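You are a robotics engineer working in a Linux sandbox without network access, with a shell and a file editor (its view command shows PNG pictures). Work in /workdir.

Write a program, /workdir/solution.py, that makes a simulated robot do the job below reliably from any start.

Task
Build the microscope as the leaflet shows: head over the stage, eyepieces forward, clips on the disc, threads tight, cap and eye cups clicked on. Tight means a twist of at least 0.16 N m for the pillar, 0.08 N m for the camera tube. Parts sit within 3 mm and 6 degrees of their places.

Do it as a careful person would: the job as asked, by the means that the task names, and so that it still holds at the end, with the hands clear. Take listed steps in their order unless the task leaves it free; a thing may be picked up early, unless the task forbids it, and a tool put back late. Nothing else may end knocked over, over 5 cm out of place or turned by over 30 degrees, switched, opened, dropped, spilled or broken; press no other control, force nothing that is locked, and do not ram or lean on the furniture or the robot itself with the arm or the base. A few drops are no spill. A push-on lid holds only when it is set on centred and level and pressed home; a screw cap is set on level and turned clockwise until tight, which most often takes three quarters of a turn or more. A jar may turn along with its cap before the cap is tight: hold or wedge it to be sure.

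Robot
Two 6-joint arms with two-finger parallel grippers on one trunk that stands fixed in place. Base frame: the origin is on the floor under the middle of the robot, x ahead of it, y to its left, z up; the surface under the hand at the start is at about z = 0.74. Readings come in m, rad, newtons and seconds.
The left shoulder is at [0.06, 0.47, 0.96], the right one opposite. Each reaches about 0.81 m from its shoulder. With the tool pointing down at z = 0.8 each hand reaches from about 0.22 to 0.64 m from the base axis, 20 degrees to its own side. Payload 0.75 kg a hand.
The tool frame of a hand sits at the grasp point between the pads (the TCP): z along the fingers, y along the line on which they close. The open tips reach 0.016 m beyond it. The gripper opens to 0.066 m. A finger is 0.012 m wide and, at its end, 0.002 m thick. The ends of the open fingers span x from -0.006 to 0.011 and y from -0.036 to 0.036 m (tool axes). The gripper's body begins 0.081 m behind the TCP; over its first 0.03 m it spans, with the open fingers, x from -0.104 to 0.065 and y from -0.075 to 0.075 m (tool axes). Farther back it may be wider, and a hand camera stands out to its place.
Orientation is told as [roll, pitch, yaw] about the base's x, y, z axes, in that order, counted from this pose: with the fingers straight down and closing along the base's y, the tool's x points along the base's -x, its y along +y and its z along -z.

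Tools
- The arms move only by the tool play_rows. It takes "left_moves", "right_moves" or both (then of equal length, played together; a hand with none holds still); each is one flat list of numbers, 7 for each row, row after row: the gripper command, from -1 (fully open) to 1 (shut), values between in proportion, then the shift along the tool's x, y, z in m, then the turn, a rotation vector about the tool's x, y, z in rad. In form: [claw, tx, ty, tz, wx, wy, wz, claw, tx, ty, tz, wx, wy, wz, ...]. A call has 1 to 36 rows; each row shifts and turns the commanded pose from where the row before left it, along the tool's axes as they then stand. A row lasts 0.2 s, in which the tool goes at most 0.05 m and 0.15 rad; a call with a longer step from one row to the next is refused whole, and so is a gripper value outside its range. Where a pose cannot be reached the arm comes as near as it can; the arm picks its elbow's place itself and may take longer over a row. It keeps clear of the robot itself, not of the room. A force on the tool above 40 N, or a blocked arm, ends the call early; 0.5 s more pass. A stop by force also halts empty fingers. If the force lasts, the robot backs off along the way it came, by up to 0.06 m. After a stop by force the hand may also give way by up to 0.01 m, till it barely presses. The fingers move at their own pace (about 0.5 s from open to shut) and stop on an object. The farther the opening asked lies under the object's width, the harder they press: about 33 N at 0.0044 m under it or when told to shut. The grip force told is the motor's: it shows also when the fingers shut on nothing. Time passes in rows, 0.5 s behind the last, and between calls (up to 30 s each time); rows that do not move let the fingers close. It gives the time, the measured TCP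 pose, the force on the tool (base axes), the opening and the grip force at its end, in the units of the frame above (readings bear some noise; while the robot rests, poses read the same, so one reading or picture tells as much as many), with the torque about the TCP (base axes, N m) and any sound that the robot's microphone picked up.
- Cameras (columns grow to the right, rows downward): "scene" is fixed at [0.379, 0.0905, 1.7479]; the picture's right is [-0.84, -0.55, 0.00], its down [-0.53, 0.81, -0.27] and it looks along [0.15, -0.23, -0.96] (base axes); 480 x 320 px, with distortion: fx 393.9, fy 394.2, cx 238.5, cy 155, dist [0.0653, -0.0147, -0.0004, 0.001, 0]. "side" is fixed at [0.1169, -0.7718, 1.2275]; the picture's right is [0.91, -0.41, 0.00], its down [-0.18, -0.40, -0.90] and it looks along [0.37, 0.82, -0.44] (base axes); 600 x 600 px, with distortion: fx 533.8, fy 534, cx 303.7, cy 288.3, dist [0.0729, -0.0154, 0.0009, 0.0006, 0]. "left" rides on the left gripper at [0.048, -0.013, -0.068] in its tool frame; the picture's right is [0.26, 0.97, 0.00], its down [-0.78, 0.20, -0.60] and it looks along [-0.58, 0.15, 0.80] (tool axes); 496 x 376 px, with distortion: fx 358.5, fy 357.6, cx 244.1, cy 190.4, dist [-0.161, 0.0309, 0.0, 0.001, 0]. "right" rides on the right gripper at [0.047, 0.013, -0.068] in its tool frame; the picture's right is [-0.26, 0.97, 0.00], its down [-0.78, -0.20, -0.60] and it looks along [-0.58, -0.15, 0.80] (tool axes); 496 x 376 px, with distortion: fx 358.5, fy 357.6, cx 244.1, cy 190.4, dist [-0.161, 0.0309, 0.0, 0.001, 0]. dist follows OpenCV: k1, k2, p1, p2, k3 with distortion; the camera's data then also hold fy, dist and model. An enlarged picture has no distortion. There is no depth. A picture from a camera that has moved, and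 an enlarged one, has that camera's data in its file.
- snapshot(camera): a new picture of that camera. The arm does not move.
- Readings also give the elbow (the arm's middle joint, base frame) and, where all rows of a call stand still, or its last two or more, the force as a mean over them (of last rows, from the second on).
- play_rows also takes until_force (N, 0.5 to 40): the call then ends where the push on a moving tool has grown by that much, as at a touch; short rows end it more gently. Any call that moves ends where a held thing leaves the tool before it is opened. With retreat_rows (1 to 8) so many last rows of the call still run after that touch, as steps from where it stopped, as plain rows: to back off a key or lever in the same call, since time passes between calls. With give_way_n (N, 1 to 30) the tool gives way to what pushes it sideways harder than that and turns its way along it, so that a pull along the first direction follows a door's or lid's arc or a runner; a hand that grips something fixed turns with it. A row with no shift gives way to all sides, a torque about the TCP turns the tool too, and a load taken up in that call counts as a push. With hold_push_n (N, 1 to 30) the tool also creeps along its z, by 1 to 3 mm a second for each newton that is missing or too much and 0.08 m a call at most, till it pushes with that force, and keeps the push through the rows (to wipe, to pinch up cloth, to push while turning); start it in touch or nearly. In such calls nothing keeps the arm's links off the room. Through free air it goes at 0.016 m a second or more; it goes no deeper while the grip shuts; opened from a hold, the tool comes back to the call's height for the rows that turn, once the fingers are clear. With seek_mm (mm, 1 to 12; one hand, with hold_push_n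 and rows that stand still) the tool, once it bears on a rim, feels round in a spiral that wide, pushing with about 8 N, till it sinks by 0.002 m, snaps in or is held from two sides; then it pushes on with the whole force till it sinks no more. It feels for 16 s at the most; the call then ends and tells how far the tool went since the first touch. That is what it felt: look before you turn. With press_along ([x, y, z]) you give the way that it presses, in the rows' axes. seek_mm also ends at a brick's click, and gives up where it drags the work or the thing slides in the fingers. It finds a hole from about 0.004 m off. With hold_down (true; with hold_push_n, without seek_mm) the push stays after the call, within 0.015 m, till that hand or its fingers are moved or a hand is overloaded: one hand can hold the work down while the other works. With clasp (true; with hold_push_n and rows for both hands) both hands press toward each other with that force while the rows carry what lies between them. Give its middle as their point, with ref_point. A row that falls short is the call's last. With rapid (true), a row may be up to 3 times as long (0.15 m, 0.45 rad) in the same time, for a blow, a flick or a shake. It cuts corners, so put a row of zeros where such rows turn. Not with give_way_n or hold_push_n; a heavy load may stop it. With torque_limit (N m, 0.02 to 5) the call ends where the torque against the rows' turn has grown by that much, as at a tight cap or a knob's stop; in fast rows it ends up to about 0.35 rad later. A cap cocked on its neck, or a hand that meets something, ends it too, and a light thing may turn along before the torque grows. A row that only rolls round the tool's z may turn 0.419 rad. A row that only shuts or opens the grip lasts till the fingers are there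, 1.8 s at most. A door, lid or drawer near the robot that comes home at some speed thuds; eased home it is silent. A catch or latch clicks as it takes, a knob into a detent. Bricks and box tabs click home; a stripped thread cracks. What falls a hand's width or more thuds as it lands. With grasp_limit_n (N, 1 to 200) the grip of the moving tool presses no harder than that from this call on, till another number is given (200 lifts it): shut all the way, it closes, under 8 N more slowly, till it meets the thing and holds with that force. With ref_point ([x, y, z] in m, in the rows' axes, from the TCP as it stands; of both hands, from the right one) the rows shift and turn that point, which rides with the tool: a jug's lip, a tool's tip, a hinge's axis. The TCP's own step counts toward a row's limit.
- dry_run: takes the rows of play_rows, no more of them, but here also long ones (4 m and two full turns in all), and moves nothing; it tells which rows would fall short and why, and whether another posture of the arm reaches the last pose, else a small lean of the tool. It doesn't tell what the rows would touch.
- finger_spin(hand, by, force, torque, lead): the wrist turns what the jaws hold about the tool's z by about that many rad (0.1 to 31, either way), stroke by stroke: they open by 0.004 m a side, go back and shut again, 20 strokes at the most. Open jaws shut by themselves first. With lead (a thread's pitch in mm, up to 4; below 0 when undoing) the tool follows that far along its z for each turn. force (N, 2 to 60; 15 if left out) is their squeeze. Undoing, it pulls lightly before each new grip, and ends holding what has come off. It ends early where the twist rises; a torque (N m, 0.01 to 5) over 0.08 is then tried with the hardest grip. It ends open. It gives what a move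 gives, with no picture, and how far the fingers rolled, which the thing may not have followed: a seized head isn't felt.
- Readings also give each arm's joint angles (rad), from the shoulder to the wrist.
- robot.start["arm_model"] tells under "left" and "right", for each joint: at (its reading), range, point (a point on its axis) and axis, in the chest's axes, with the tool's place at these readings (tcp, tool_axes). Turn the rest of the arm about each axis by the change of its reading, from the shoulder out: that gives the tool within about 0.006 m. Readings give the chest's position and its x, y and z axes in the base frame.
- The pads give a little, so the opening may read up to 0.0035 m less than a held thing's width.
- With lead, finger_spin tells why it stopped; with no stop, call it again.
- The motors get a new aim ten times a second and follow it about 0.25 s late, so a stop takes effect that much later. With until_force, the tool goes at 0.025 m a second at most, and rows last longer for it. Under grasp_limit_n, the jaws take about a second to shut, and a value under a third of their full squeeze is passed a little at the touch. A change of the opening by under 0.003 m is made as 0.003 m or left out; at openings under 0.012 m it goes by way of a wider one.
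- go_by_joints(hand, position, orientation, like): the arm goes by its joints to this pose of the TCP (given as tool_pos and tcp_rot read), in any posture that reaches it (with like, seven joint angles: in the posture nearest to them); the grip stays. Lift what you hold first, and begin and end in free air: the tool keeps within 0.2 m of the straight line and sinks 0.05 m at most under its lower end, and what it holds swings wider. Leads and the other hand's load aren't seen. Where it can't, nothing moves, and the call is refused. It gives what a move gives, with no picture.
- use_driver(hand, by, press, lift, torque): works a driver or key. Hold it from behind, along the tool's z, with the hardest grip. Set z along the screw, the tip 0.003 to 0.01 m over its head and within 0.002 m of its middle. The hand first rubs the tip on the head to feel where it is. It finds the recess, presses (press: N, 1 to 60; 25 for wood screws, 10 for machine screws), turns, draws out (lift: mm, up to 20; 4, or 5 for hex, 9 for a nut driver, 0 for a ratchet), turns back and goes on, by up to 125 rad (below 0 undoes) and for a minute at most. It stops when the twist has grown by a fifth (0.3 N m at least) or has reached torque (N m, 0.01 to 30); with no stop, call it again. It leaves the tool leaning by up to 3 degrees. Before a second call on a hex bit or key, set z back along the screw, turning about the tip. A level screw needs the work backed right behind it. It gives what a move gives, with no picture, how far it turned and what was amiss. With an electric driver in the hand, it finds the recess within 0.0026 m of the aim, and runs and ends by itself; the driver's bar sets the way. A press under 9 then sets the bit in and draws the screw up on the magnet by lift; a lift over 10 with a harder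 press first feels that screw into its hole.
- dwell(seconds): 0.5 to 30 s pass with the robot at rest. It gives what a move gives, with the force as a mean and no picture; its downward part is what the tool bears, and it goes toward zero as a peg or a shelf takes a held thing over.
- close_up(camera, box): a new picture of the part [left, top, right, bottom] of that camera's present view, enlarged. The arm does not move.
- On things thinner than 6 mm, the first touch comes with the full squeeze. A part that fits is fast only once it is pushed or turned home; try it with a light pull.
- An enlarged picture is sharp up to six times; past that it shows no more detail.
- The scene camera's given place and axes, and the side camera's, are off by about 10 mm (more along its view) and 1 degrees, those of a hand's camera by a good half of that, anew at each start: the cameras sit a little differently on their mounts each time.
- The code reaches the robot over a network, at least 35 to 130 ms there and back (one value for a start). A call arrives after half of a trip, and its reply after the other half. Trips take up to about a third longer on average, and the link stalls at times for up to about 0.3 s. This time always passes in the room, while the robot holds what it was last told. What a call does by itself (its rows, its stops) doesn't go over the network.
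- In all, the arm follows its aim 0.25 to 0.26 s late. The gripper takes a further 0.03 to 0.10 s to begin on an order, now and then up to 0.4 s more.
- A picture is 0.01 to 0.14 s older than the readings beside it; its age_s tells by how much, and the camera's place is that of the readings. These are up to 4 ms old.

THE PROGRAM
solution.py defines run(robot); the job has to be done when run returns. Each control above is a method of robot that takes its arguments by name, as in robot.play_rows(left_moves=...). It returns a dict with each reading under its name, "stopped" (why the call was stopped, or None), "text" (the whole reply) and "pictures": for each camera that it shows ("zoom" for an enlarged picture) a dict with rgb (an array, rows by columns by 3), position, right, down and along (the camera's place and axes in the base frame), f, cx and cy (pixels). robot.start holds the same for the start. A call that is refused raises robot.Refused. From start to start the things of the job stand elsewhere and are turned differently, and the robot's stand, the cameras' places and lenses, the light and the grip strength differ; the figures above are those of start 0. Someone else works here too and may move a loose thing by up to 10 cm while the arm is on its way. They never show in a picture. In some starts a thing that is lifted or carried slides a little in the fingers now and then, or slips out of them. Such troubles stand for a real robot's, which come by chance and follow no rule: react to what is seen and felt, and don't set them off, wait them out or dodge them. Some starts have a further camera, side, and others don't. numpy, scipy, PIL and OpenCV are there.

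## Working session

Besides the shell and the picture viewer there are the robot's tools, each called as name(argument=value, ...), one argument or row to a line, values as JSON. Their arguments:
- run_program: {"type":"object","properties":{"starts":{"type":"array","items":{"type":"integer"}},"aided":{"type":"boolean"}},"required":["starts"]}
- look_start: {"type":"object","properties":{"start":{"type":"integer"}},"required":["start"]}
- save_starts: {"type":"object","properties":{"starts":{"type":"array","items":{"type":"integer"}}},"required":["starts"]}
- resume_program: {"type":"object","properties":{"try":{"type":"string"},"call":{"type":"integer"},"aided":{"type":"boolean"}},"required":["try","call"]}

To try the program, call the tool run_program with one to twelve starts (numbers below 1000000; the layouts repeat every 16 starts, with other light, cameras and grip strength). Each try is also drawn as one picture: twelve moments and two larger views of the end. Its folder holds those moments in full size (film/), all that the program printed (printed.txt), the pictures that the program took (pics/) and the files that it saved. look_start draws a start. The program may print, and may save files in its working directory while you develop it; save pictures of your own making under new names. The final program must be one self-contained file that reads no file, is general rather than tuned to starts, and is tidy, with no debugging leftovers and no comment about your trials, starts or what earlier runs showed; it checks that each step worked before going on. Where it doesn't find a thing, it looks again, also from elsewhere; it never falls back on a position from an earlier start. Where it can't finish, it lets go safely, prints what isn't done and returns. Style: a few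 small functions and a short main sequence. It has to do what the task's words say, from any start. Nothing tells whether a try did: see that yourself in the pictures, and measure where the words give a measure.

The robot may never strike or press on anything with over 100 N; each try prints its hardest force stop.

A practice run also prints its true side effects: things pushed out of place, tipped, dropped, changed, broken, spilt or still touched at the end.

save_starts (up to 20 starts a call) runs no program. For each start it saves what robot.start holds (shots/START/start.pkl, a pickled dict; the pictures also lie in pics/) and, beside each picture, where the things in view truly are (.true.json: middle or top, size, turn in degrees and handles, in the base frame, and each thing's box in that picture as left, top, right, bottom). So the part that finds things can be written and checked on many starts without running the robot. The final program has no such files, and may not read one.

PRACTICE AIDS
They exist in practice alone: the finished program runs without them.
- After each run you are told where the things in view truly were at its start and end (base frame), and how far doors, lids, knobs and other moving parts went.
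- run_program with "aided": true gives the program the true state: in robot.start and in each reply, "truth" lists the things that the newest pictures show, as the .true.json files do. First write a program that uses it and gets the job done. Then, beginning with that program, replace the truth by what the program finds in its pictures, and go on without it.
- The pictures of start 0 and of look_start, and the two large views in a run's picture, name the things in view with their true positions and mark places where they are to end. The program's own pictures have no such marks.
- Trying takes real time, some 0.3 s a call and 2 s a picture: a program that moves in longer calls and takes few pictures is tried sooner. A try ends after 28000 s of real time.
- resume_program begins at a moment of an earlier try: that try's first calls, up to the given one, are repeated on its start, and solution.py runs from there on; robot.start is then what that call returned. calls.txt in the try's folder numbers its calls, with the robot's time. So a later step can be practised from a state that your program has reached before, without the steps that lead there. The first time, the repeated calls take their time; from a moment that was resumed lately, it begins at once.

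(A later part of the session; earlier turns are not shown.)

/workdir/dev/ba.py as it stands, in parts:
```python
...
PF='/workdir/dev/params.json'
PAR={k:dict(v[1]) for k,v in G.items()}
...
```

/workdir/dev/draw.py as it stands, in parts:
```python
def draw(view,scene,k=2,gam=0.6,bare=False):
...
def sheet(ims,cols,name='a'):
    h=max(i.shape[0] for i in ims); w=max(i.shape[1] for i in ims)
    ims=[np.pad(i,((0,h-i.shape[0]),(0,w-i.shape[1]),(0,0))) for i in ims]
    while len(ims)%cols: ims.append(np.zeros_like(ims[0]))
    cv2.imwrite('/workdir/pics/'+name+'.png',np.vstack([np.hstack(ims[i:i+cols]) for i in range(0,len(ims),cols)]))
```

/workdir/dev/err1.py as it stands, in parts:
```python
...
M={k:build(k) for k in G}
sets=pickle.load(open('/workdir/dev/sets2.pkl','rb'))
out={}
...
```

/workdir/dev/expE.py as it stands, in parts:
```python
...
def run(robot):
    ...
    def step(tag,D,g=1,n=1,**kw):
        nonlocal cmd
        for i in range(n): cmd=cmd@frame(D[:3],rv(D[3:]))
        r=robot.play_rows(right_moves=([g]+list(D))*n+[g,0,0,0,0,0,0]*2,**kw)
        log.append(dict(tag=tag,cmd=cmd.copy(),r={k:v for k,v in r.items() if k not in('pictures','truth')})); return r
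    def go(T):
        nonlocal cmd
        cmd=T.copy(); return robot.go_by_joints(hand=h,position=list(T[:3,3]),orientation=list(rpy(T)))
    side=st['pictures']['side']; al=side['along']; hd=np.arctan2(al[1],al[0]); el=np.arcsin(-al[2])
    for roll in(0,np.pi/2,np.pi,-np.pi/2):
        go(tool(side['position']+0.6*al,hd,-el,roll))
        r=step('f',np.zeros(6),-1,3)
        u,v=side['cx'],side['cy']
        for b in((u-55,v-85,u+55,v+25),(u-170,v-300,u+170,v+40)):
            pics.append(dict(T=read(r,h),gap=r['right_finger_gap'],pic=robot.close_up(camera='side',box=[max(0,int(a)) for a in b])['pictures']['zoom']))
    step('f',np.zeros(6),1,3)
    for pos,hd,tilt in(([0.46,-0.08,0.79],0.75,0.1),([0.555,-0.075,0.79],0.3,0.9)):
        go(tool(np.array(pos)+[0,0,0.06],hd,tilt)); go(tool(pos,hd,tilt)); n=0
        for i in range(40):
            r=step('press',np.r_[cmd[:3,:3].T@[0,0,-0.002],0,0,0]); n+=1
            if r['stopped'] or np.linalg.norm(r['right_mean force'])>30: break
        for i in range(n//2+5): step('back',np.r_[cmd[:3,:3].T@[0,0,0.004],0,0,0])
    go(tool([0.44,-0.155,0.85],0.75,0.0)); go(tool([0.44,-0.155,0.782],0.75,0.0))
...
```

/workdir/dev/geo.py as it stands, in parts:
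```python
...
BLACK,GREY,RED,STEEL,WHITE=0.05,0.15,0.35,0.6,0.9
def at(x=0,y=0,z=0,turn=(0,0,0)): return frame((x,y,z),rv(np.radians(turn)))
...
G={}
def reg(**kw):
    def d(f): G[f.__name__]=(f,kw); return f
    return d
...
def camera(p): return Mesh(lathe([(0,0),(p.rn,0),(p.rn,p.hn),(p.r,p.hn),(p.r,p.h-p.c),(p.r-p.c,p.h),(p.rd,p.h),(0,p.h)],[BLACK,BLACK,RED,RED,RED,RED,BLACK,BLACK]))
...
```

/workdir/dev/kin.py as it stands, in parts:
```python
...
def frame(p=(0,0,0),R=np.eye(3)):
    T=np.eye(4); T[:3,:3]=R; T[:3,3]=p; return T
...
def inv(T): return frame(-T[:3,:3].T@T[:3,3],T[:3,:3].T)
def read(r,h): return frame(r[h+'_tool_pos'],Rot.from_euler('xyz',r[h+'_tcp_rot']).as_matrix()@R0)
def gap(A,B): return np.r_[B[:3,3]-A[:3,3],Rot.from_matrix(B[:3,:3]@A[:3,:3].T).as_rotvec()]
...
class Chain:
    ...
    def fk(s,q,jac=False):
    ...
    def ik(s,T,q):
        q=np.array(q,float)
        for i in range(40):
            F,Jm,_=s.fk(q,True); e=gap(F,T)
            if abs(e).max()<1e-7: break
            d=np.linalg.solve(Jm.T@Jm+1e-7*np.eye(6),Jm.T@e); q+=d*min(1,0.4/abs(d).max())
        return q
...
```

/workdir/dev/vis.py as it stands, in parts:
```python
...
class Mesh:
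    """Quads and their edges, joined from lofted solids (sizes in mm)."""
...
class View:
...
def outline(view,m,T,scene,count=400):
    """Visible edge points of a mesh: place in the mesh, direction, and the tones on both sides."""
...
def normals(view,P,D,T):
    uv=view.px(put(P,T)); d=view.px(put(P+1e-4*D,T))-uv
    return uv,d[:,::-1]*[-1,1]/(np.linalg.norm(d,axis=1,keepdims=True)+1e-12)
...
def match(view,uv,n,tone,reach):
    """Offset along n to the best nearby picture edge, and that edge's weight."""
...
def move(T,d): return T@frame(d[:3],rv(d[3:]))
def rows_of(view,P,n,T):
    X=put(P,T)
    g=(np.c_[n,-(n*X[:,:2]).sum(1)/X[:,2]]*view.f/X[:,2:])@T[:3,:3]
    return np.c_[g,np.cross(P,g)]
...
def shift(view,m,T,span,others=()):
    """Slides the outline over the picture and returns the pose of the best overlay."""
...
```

```bash
cd /workdir; cat > dev/t.py <<'E'
exec(open('/workdir/dev/ba.py').read())
d=pickle.load(open(glob.glob('/workdir/runs/009*/log.pkl')[0],'rb')); ch=Chain(d['start'],'right')
X=[];Y=[]
for i,e in enumerate(d['log']):
    r=e['r']; T=read(r,'right'); qr=ch.ik(T,np.array(r['right_joint angles'])[J]); qc=ch.ik(e['cmd'],qr)
    F=np.r_[r.get('right_mean force',r['right_ft_force']),r['right_torque']]; tau=ch.fk(qr,True)[1].T@F
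    if e['tag']!='f' and (i%4==0 or r['stopped']): print(e['tag'],r['stopped'] or '',(T[:3,3]*1000).round(0),((T[:3,3]-e['cmd'][:3,3])*1000).round(0),F[:3].round(0),np.degrees(qr-qc).round(1),tau.round(1))
g=lambda p:(255*(p['rgb'][:,:,::-1]/255.)**.6).astype(np.uint8)
sheet([g(d['pics'][i]['pic']) for i in(0,2,4,1,3,5)],3)
print([(p['pic']['f'],p['pic']['cx'],p['pic']['cy']) for p in d['pics'][:2]])
E
python3 dev/t.py | sed 's/  */ /g'
```

```text
press [459. -82. 778.] [-1. -3. -4.] [-0. -0. 1.] [-0.1 0.3 0.2 -0.1 0.2 -0.1] [-0.1 -0.5 -0.1 -0. 0.1 -0. ]
press [460. -82. 776.] [-0. -2. 2.] [-2. -3. 13.] [-0.1 -0.3 0.2 -0.1 0.4 -0.1] [-0.2 -6.5 -2.4 -0. 0.7 0. ]
press [461. -80. 776.] [ 1. -0. 10.] [-7. -7. 17.] [-0.1 -1.1 -0. 0. 0.9 -0.2] [-0.1 -7.3 -1.3 -0. 2. -0. ]
press [463. -77. 776.] [ 3. 3. 18.] [-7. -7. 23.] [-0. -1.8 -0.1 -0. 0.8 0.1] [ -0. -10.8 -3.1 0. 1.9 0. ]
press [465. -76. 776.] [ 5. 4. 26.] [-9. -9. 27.] [-0.1 -2.7 -0. 0.1 0.8 -0.1] [ 0.1 -12.6 -3.3 0.1 2.4 -0. ]
back [465. -76. 776.] [ 5. 4. 10.] [ 1. 1. 14.] [-0.1 -0.9 -0.2 0.1 -0.6 -0. ] [ 0. -8.4 -4.7 0. -0.6 0. ]
back [460. -80. 776.] [ 0. 0. -6.] [2. 1. 4.] [-0. 0.6 -0. 0.1 -0.5 -0.1] [-0.3 -2.8 -1.9 -0.1 -0.5 -0. ]
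back [455. -85. 776.] [ -5. -5. -22.] [ 1. 1. -1.] [-0. 2. 0.5 0.1 -0.4 -0. ] [ 0. 0.2 -0.3 0.1 -0.4 0. ]
press [554. -76. 784.] [-1. -1. -4.] [0. 0. 1.] [ 0.1 0.4 -0.1 0.7 0.2 -0.4] [-0.2 -0.8 -0.5 -0.1 0.1 -0. ]
press [554. -76. 779.] [-1. -1. -1.] [-2. -1. 5.] [ 0.1 -0.1 0.2 0.7 0.3 -0.5] [-0.1 -2.9 -1.2 -0.1 0.4 0. ]
press [556. -75. 779.] [1. 0. 7.] [-2. -2. 9.] [ 0. -0.8 0.3 -0.1 0.2 0.1] [-0.1 -5.4 -2.5 -0.4 0.6 -0. ]
press [558. -72. 778.] [ 2. 3. 14.] [-2. -2. 13.] [ 0.1 -1.3 0.1 -0.2 0.3 -0. ] [-0.4 -8. -3.9 -0.6 1. 0. ]
press [560. -70. 778.] [ 5. 5. 21.] [-2. -2. 16.] [ 0.1 -1.8 -0.1 -0.4 0.2 0. ] [-0.2 -9.5 -4.9 -0.7 1.1 0. ]
press [561. -69. 777.] [ 6. 6. 29.] [-2. -2. 19.] [ 0.1 -2.6 0. -0.3 0.4 -0.1] [ -0.3 -11.4 -5.9 -0.9 1.4 -0. ]
press [564. -66. 777.] [ 9. 8. 37.] [-2. -2. 21.] [ 0.1 -3.1 -0.2 -0.3 0.5 -0.2] [ -0.2 -13. -6.7 -1. 1.6 -0. ]
press [566. -64. 776.] [11. 11. 44.] [-2. -3. 24.] [ 0.1 -3.7 -0.2 -1. 0.4 0.3] [ -0.2 -15.1 -7.9 -1.2 2. -0. ]
press [568. -63. 776.] [13. 12. 52.] [-5. -6. 30.] [ 0.1 -4.4 -0.1 -0.7 0.5 -0.1] [ -0.2 -16.3 -7.1 -0.8 1.2 -0. ]
back [566. -65. 776.] [11. 10. 36.] [ 2. 1. 23.] [ 0.2 -2.5 -0.9 -1.7 1. 0.7] [ -0.1 -15.2 -9.3 -1.6 1.9 -0.1]
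back [562. -69. 777.] [ 7. 6. 21.] [ 2. 2. 16.] [ 0.1 -1.4 -0.5 -1.9 0.7 1.2] [ 0.2 -10.6 -6.7 -1.1 1.1 -0.1]
back [558. -73. 778.] [2. 2. 6.] [ 2. 2. 10.] [ 0.1 -0.2 -0.3 -1.6 0.4 1.1] [ 0.2 -6.9 -4.6 -0.8 0.6 -0. ]
back [553. -76. 779.] [-2. -2. -9.] [2. 2. 5.] [ 0.1 0.9 0.1 -1.1 0.2 0.9] [ 0.2 -3.9 -3. -0.5 0.2 -0. ]
back [549. -80. 780.] [ -6. -5. -24.] [2. 2. 0.] [ 0.1 1.9 0.6 -1. 0.1 1.1] [ 0.1 -0.6 -1. -0.2 -0.1 0. ]
side [ 436. -150. 776.] [-4. -4. -6.] [-4. -4. 1.] [-0.1 0.4 0.6 0.1 0. 0. ] [-0.1 0.4 1.5 -0. 0.9 0. ]
side [ 437. -138. 776.] [-3. -4. -6.] [-3. -3. 1.] [-0.2 0.4 0.5 0.1 -0.1 -0.1] [-0.2 0.3 1.4 -0. 0.9 0. ]
side [ 437. -126. 776.] [-3. -4. -6.] [-4. -4. 1.] [-0.1 0.3 0.8 0.1 -0.1 -0. ] [-0.1 0.3 1.5 -0. 1. -0. ]
side [ 436. -114. 776.] [-4. -4. -6.] [-4. -3. 1.] [-0.1 0.2 0.8 0.1 0. 0. ] [0. 0.5 1.5 0. 1. 0. ]
[(3822.4, 303.7, 465.1), (1241.3, 301.3, 517.5)]
```

View /workdir/pics/a.png

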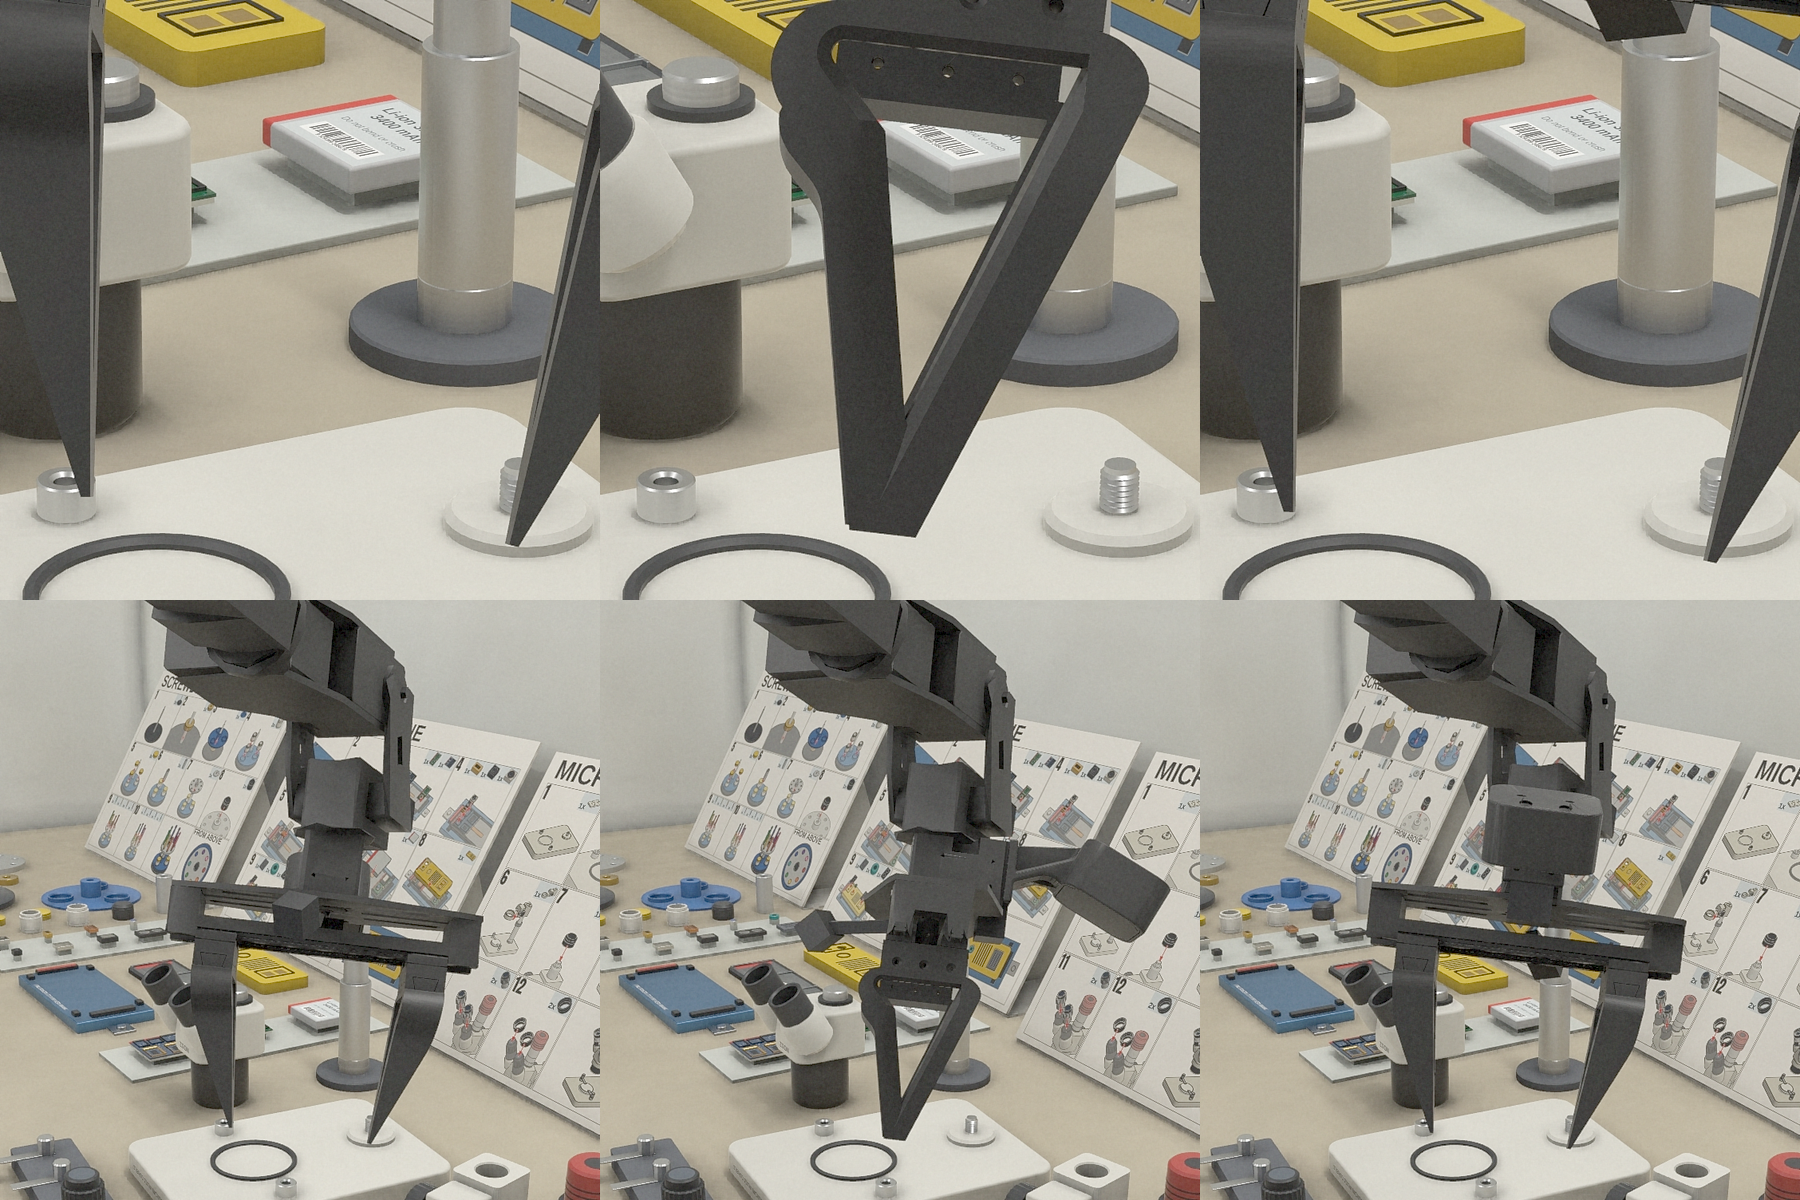

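```bash
cd /workdir
cat >> dev/geo.py <<'E'
@reg(z=16,a0=5.5,b0=5.5,a1=22,b1=22,i0=0,i1=4,o0=2,o1=17,p1=17,j1=4)
def fingers(p,gap=66):
    g=gap/2; S=[]
    for turn in(0,180):
        sec=lambda a,b,i,j,o,q,z:[(a,g+i,z),(a,g+o,z),(-b,g+q,z),(-b,g+j,z)]
        top=sec(p.a0,p.b0,p.i0,p.i0,p.o0,p.o0,p.z); root=sec(p.a1,p.b1,p.i1,p.j1,p.o1,p.p1,p.z-50)
        S.append((put(np.array([[np.mean(root,0)]*4,root,top,[np.mean(top,0)]*4]),at(turn=(0,0,turn))),BLACK))
    return Mesh(*S)
E
cat > dev/fing.py <<'E'
exec(open('/workdir/dev/ba.py').read())
def undist(p):
    K=np.array([[p['f'],0,p['cx']],[0,p['fy'],p['cy']],[0,0,1]]); N=K.copy(); N[1,1]=p['f']
    return {**p,'rgb':cv2.undistort(p['rgb'],K,np.array(p['dist'],float),None,N)}
cams=[]
for i in range(16):
    s=pickle.load(open(f'/workdir/shots/{i}/start.pkl','rb'))
    for h in('left','right'):
        v=View(undist(s['pictures'][h])); cams.append(dict(h=h,T0=inv(v.T)@read(s,h),V=[(v,s[h+'_finger_gap']*1000)]))
d=pickle.load(open(glob.glob('/workdir/runs/008*/log.pkl')[0],'rb'))
cams.append(dict(h='left',T0=inv(View(d['pics'][0]['pic']).T)@d['pics'][0]['T'],V=[(View(p['pic']),p['gap']*1000) for p in d['pics'][:4]]))
P=PAR['fingers']; mk=lambda gap,**c:G['fingers'][0](types.SimpleNamespace(**{**P,**c}),gap)
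for c in cams:
    v,g=c['V'][0]; U,s=shift(v,mk(g),c['T0'],45)
    a=put(np.array([0,0,.01]),U)-put(np.array([0,0,.01]),c['T0']); c['T']=frame(a)@c['T0']
keys=[k for k in P if k not in('z','i0')]; n=len(keys)+6*len(cams)
for reach in(20,20,16,16,12,12,8,8,6,4,4,3,3,2,2,2):
    H=np.zeros((n,n)); gr=np.zeros(n); qs=[]
    for i,c in enumerate(cams):
        k0=len(keys)+6*i; T=c['T']
        for v,g in c['V']:
            m=mk(g); o=outline(v,m,T,[(m,T)],500); ok=((o['tone']<0).any(0))&(o['P'][:,2]>-0.028)
            o={k:(a[:,ok] if k=='tone' else a[ok]) for k,a in o.items()}
            uv,nn=normals(v,o['P'],o['D'],T); off,w=match(v,uv,nn,o['tone'],reach); A=rows_of(v,o['P'],nn,T); qs.append(np.mean((abs(off)<1)&(w>.3)))
            w=w/(1+(off/(.4*reach))**2)**2*.1*(5 if len(c['V'])>1 else 1); Jm=[A]
            for a in keys:
                dd=(mk(g,**{a:P[a]+.01}).v-m.v)/.01; dp=dd[m.e[o['k'],0]]*o['t']+dd[m.e[o['k'],1]]*(1-o['t']); Jm.append((A[:,:3]*dp).sum(1)[:,None])
            Jm=np.hstack(Jm); cols=list(range(k0,k0+6))+list(range(len(keys))); H[np.ix_(cols,cols)]+=Jm.T@(Jm*w[:,None]); gr[cols]+=Jm.T@(w*off)
        W=1/np.array([.005]*3+[.01]*3)**2; D=inv(c['T0'])@T
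        H[range(k0,k0+6),range(k0,k0+6)]+=W; gr[k0:k0+6]-=W*np.r_[D[:3,3],Rot.from_matrix(D[:3,:3]).as_rotvec()]
    H[range(len(keys)),range(len(keys))]+=1
    x=np.linalg.solve(H,gr)
    for a,dx in zip(keys,x): P[a]+=dx
    for i,c in enumerate(cams): c['T']=move(c['T'],x[len(keys)+6*i:][:6])
print(np.round(qs,2)); print(' '.join('%s=%.1f'%kv for kv in P.items()))
for h in('left','right'):
    E=np.array([gap(inv(c['T0']),inv(c['T'])) for c in cams if c['h']==h])*[1e3,1e3,1e3,57,57,57]; print(h,E.mean(0),E.std(0))
json.dump(PAR,open(PF,'w'))
c=cams[-1]
sheet([draw(v,[(mk(g),c['T'])],1) for v,g in c['V'][::2]]+[draw(c['V'][0][0],[(mk(66),c['T'])],1) for c in cams[2:6]],3)
E
python3 dev/fing.py
cat > dev/fric.py <<'E'
exec(open('/workdir/dev/ba.py').read())
out=pickle.load(open('/workdir/dev/err.pkl','rb'))
for st in out:
    start=pickle.load(open(f'/workdir/runs/006_start{st}/log.pkl','rb'))['start']
    for h in('right','left'):
        ch=Chain(start,h); L=[e for e in out[st] if e['h']==h]
        def grav(q):
            T,Jm,P=ch.fk(q,True); A=Jm[3:].T; pts=[(P[1]+P[2])/2,(P[2]+P[4])/2,(P[4]+T[:3,3])/2]; ms=[.8,.8,1.0]; first=[1,3,5]
            return np.array([sum(m*np.cross(p-P[j],[0,0,-9.8])@A[j] for p,m,f in zip(pts,ms,first) if j<=f) for j in range(6)])
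        g=np.array([grav(e['qr']) for e in L])[1:]; d=np.degrees([e['qr']-e['qc'] for e in L])[1:]; s=np.sign(np.diff([e['qr'] for e in L],axis=0))
        print(st,h,'gmean',g.mean(0),'| up/down:',' '.join('%.2f/%.2f(%.2f)'%(np.median(d[s[:,j]>0,j]),np.median(d[s[:,j]<0,j]),np.std(d[s[:,j]<0,j])) for j in range(6)))
        if h=='right': print('   sh',[(round(a,1),round(b,1)) for a,b in sorted(zip(g[:,1].tolist(),d[:,1].tolist()))])
E
python3 dev/fric.py
```

```text
[0.67 1.   0.96 1.   0.63 0.58 0.9  0.99 0.9  0.86 0.56 0.98 0.8  0.99 0.53 1.   0.8  0.91 0.09 0.99 0.62 0.9  0.9  0.98 0.88 0.99 0.88 0.99 0.96 0.99 0.59 0.98 0.82 1.   0.72 0.46]
z=16.0 a0=5.1 b0=5.0 a1=19.2 b1=16.6 i0=0.0 i1=3.2 o0=1.7 o1=13.2 p1=19.5 j1=2.5
left [-1.03  1.49 -2.87  0.35 -0.22 -0.06] [4.22 4.65 3.5  0.36 0.33 0.43]
right [-1.65 -0.35 -1.9  -0.29 -0.26 -0.06] [2.72 3.   3.84 0.26 0.28 0.3 ]
4 right gmean [ 0.    7.58  3.84 -0.01  0.1  -0.  ] | up/down: -0.10/0.18(0.06) 0.25/2.21(0.57) -0.06/0.77(0.15) -0.28/-0.08(0.15) -0.17/0.20(0.14) -0.08/0.24(0.15)
   sh [(6.0, 2.2), (6.6, 0.7), (6.6, 2.2), (6.6, 2.2), (6.7, 2.3), (7.0, 0.2), (7.4, 2.4), (7.8, 2.5), (7.9, 0.2), (8.0, 0.3), (8.2, 0.2), (8.4, 0.3), (8.4, 0.1), (8.8, 0.3), (9.1, 0.3)]
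4 left gmean [ 0.    9.35  4.08  0.04  0.1  -0.  ] | up/down: -0.09/0.13(0.04) 0.39/2.66(0.22) -0.19/0.87(0.30) -0.25/0.11(0.16) -0.16/0.37(0.27) -0.23/0.19(0.19)
13 right gmean [ 0.    7.58  3.84 -0.01  0.1  -0.  ] | up/down: -0.12/0.13(0.06) 0.27/2.30(0.51) -0.10/0.73(0.07) -0.06/0.12(0.08) -0.07/0.20(0.20) -0.09/0.20(0.12)
   sh [(6.1, 2.3), (6.6, 0.9), (6.6, 2.3), (6.6, 2.3), (6.7, 2.3), (7.0, 0.2), (7.4, 2.6), (7.8, 2.5), (7.9, 0.2), (8.0, 0.3), (8.2, 0.3), (8.4, 0.4), (8.5, 0.2), (8.8, 0.4), (9.1, 0.4)]
13 left gmean [ 0.    9.39  4.1   0.04  0.12 -0.  ] | up/down: -0.09/0.15(0.12) 0.40/2.69(0.17) -0.05/0.79(0.42) -0.11/0.06(0.15) -0.24/0.34(0.17) -0.11/0.10(0.17)
```

View /workdir/pics/a.png

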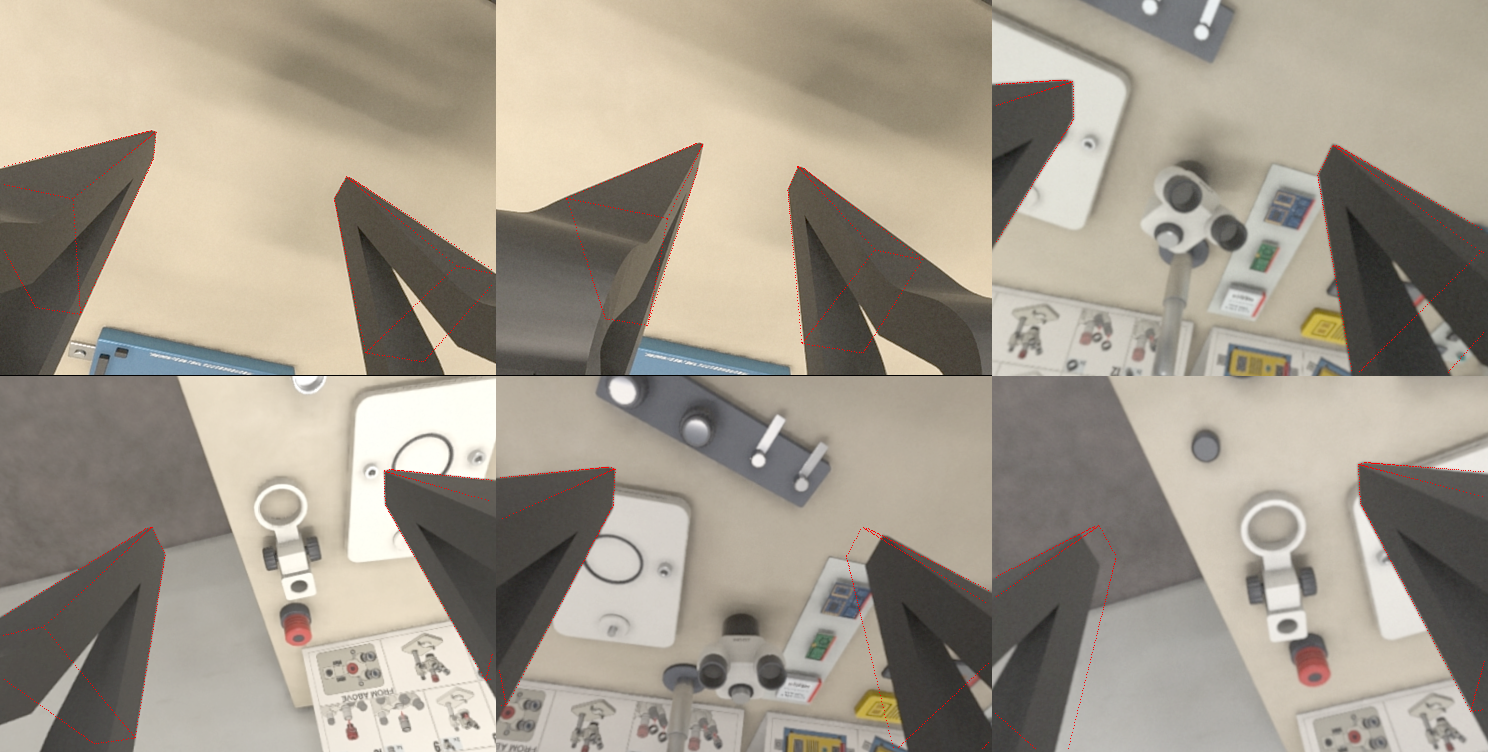

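```bash
cd /workdir; python3 - <<'E'
import re
s=open('dev/fing.py').read()
s=s.replace("""    v,g=c['V'][0]; U,s=shift(v,mk(g),c['T0'],45)
    a=put(np.array([0,0,.01]),U)-put(np.array([0,0,.01]),c['T0']); c['T']=frame(a)@c['T0']""","""    v,g=c['V'][0]; best=-1
    for dz in np.arange(-.014,.0141,.002):
        T0=frame((0,0,dz))@c['T0']; U,s=shift(v,mk(g),T0,60)
        if s>best: best=s; c['T']=frame(put(np.array([0,0,.01]),U)-put(np.array([0,0,.01]),T0))@T0""").replace("(20,20,16,16,12,12,8,8,6,4,4,3,3,2,2,2)","(8,8,6,6,6,4,4,4,3,3,3,2,2,2)").replace("+=1\n","+=.1\n")
open('dev/fing.py','w').write(s)
g=open('dev/geo.py').read()
g=g.replace("@reg(z=16,a0=5.5","@reg(c1=19,d1=19,k1=3,l1=3,m1=16,n1=16,z=16,a0=5.5").replace("root=sec(p.a1,p.b1,p.i1,p.j1,p.o1,p.p1,p.z-50)","root=sec(p.a1,p.b1,p.i1,p.j1,p.o1,p.p1,p.z-50) if turn==0 else sec(p.c1,p.d1,p.k1,p.l1,p.m1,p.n1,p.z-50)")
open('dev/geo.py','w').write(g)
E
python3 dev/fing.py
cat > dev/t.py <<'E'
exec(open('/workdir/dev/ba.py').read())
sets=pickle.load(open('/workdir/dev/sets2.pkl','rb'))
def undist(p):
    K=np.array([[p['f'],0,p['cx']],[0,p['fy'],p['cy']],[0,0,1]]); N=K.copy(); N[1,1]=p['f']
    return {**p,'rgb':cv2.undistort(p['rgb'],K,np.array(p['dist'],float),None,N)}
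ims=[]
for i in(2,3,0):
    s=sets[i]; d=pickle.load(open(s['run']+'/log.pkl','rb')); v=View(undist(d['start']['pictures'][s['cam']])); im=draw(v,[],1)
    def line(a,b,c):
        for u in v.px(put(np.linspace(a,b,60),inv(s['C']))): cv2.circle(im,tuple(int(round(x)) for x in u),1,c,-1)
    line([.17,-.6,.833],[.17,.6,.833],(0,0,255)); line([.20,-.3,.74],[.20,.6,.74],(0,255,0)); line([.2,-.3,.74],[.95,-.3,.74],(0,255,0))
    line([.78,-.25,.74],[.78,.15,.74],(255,0,0)); line([.92,-.25,1.02],[.92,.15,1.02],(255,0,255))
    ims.append(im)
sheet(ims,3)
E
python3 dev/t.py
```

```text
[0.96 1.   0.96 0.47 0.99 1.   0.99 0.88 0.88 1.   0.99 1.   0.64 0.99 0.99 0.99 0.97 0.93 0.56 0.62 0.94 0.97 1.   0.98 0.98 1.   0.95 0.99 0.99 1.   0.98 0.98 1.   1.   1.   1.  ]
c1=23.0 d1=14.8 k1=5.0 l1=5.2 m1=16.0 n1=23.8 z=16.0 a0=4.9 b0=5.0 a1=14.9 b1=23.0 i0=0.0 i1=5.8 o0=1.6 o1=23.4 p1=19.5 j1=5.0
left [-4.15 -0.15  1.3  -0.01 -0.04 -0.04] [6.68 4.61 5.4  0.26 0.22 0.43]
right [-3.11  0.55  0.07  0.03  0.02  0.08] [3.12 3.1  4.77 0.29 0.25 0.33]
```

View /workdir/pics/a.png

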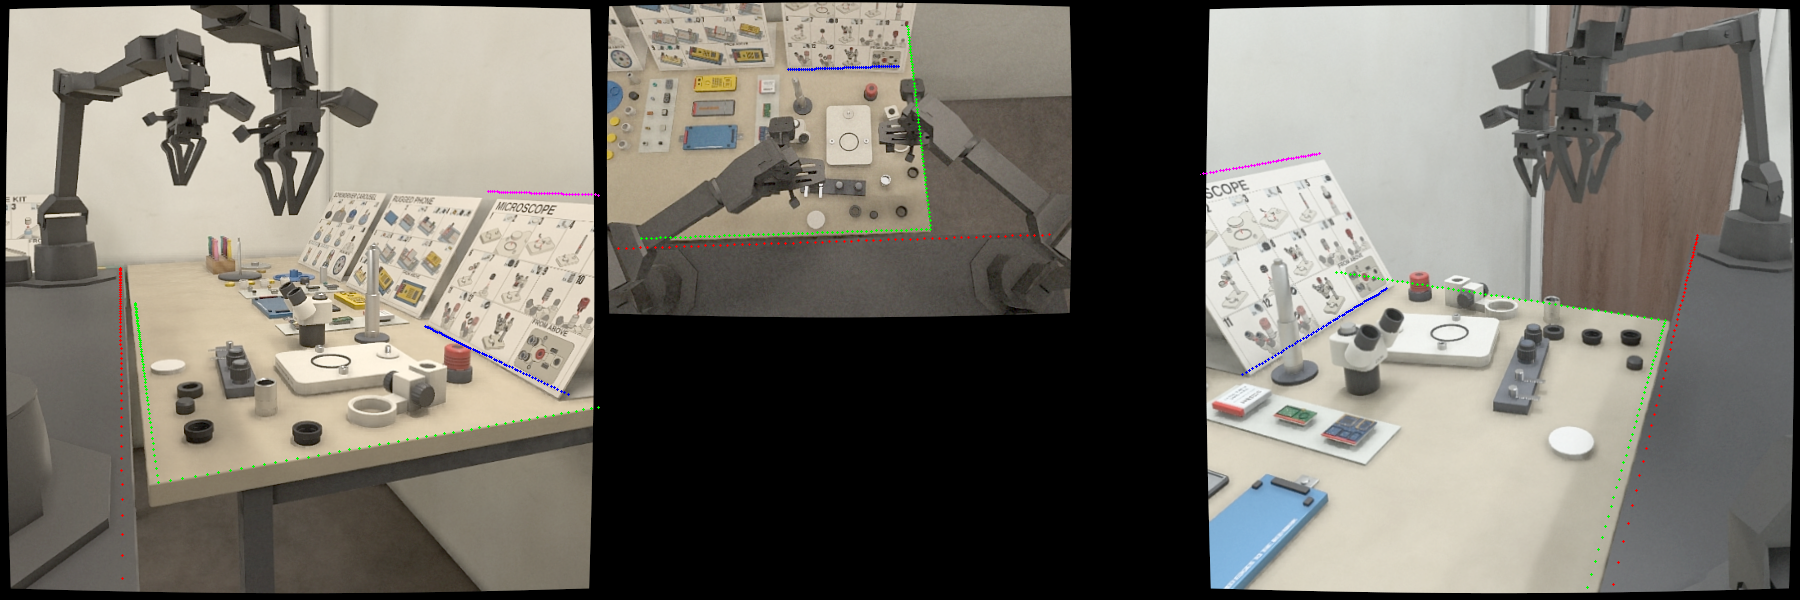

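```bash
cd /workdir; ls; ls dev runs; cat dev/kin.py
```

```text
dev
pics
runs
shots
solution.py
start0
t1.py
dev:
ba.py
ba1.py
ba2.py
draw.py
err.pkl
err1.py
err2.py
expB.py
expC.py
expD.py
expE.py
fing.py
fric.py
geo.py
kin.py
mont.py
params.json
sets.pkl
sets2.pkl
t.py
truth.py
vis.py

runs:
002_start4
003_start4
004_start20
005_start4
006_start13
006_start4
007_start10
007_start13
007_start4
008_start3
009_start4
import numpy as np
from scipy.spatial.transform import Rotation as Rot
R0=np.diag([-1.,1,-1])
def frame(p=(0,0,0),R=np.eye(3)):
    T=np.eye(4); T[:3,:3]=R; T[:3,3]=p; return T
def rv(v): return Rot.from_rotvec(v).as_matrix()
def inv(T): return frame(-T[:3,:3].T@T[:3,3],T[:3,:3].T)
def read(r,h): return frame(r[h+'_tool_pos'],Rot.from_euler('xyz',r[h+'_tcp_rot']).as_matrix()@R0)
def gap(A,B): return np.r_[B[:3,3]-A[:3,3],Rot.from_matrix(B[:3,:3]@A[:3,:3].T).as_rotvec()]
J=[0,1,3,4,5,6]
class Chain:
    def __init__(s,start,h):
        m=start['arm_model'][h]
        C=frame(start['chest position'],np.array(start['chest axes']).T)
        s.q0=np.array(m['at'])[J]; s.range=np.array(m['range'])[J]
        s.pt=np.array(m['point'])[J]@C[:3,:3].T+C[:3,3]
        ax=np.array(m['axis'])[J]@C[:3,:3].T; s.ax=ax/np.linalg.norm(ax,axis=1)[:,None]
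        s.T0=C@frame(m['tcp'],Rot.from_matrix(np.array(m['tool_axes']).T).as_matrix())
    def fk(s,q,jac=False):
        T=np.eye(4); A=[];P=[]
        for a,p,d in zip(s.ax,s.pt,q-s.q0):
            A.append(T[:3,:3]@a); P.append(T[:3,:3]@p+T[:3,3])
            R=rv(a*d); T=T@frame(p-R@p,R)
        T=T@s.T0
        if jac:
            A=np.array(A);P=np.array(P)
            return T,np.vstack([np.cross(A,T[:3,3]-P).T,A.T]),P
        return T
    def ik(s,T,q):
        q=np.array(q,float)
        for i in range(40):
            F,Jm,_=s.fk(q,True); e=gap(F,T)
            if abs(e).max()<1e-7: break
            d=np.linalg.solve(Jm.T@Jm+1e-7*np.eye(6),Jm.T@e); q+=d*min(1,0.4/abs(d).max())
        return q
def tool(p,heading,tilt,roll=0):
    "fingers tilted from straight down toward heading"
    return frame(p,rv([0,0,heading])@rv([0,-tilt,0])@R0@rv([0,0,roll]))
def rpy(T): return Rot.from_matrix(T[:3,:3]@R0).as_euler('xyz')
```

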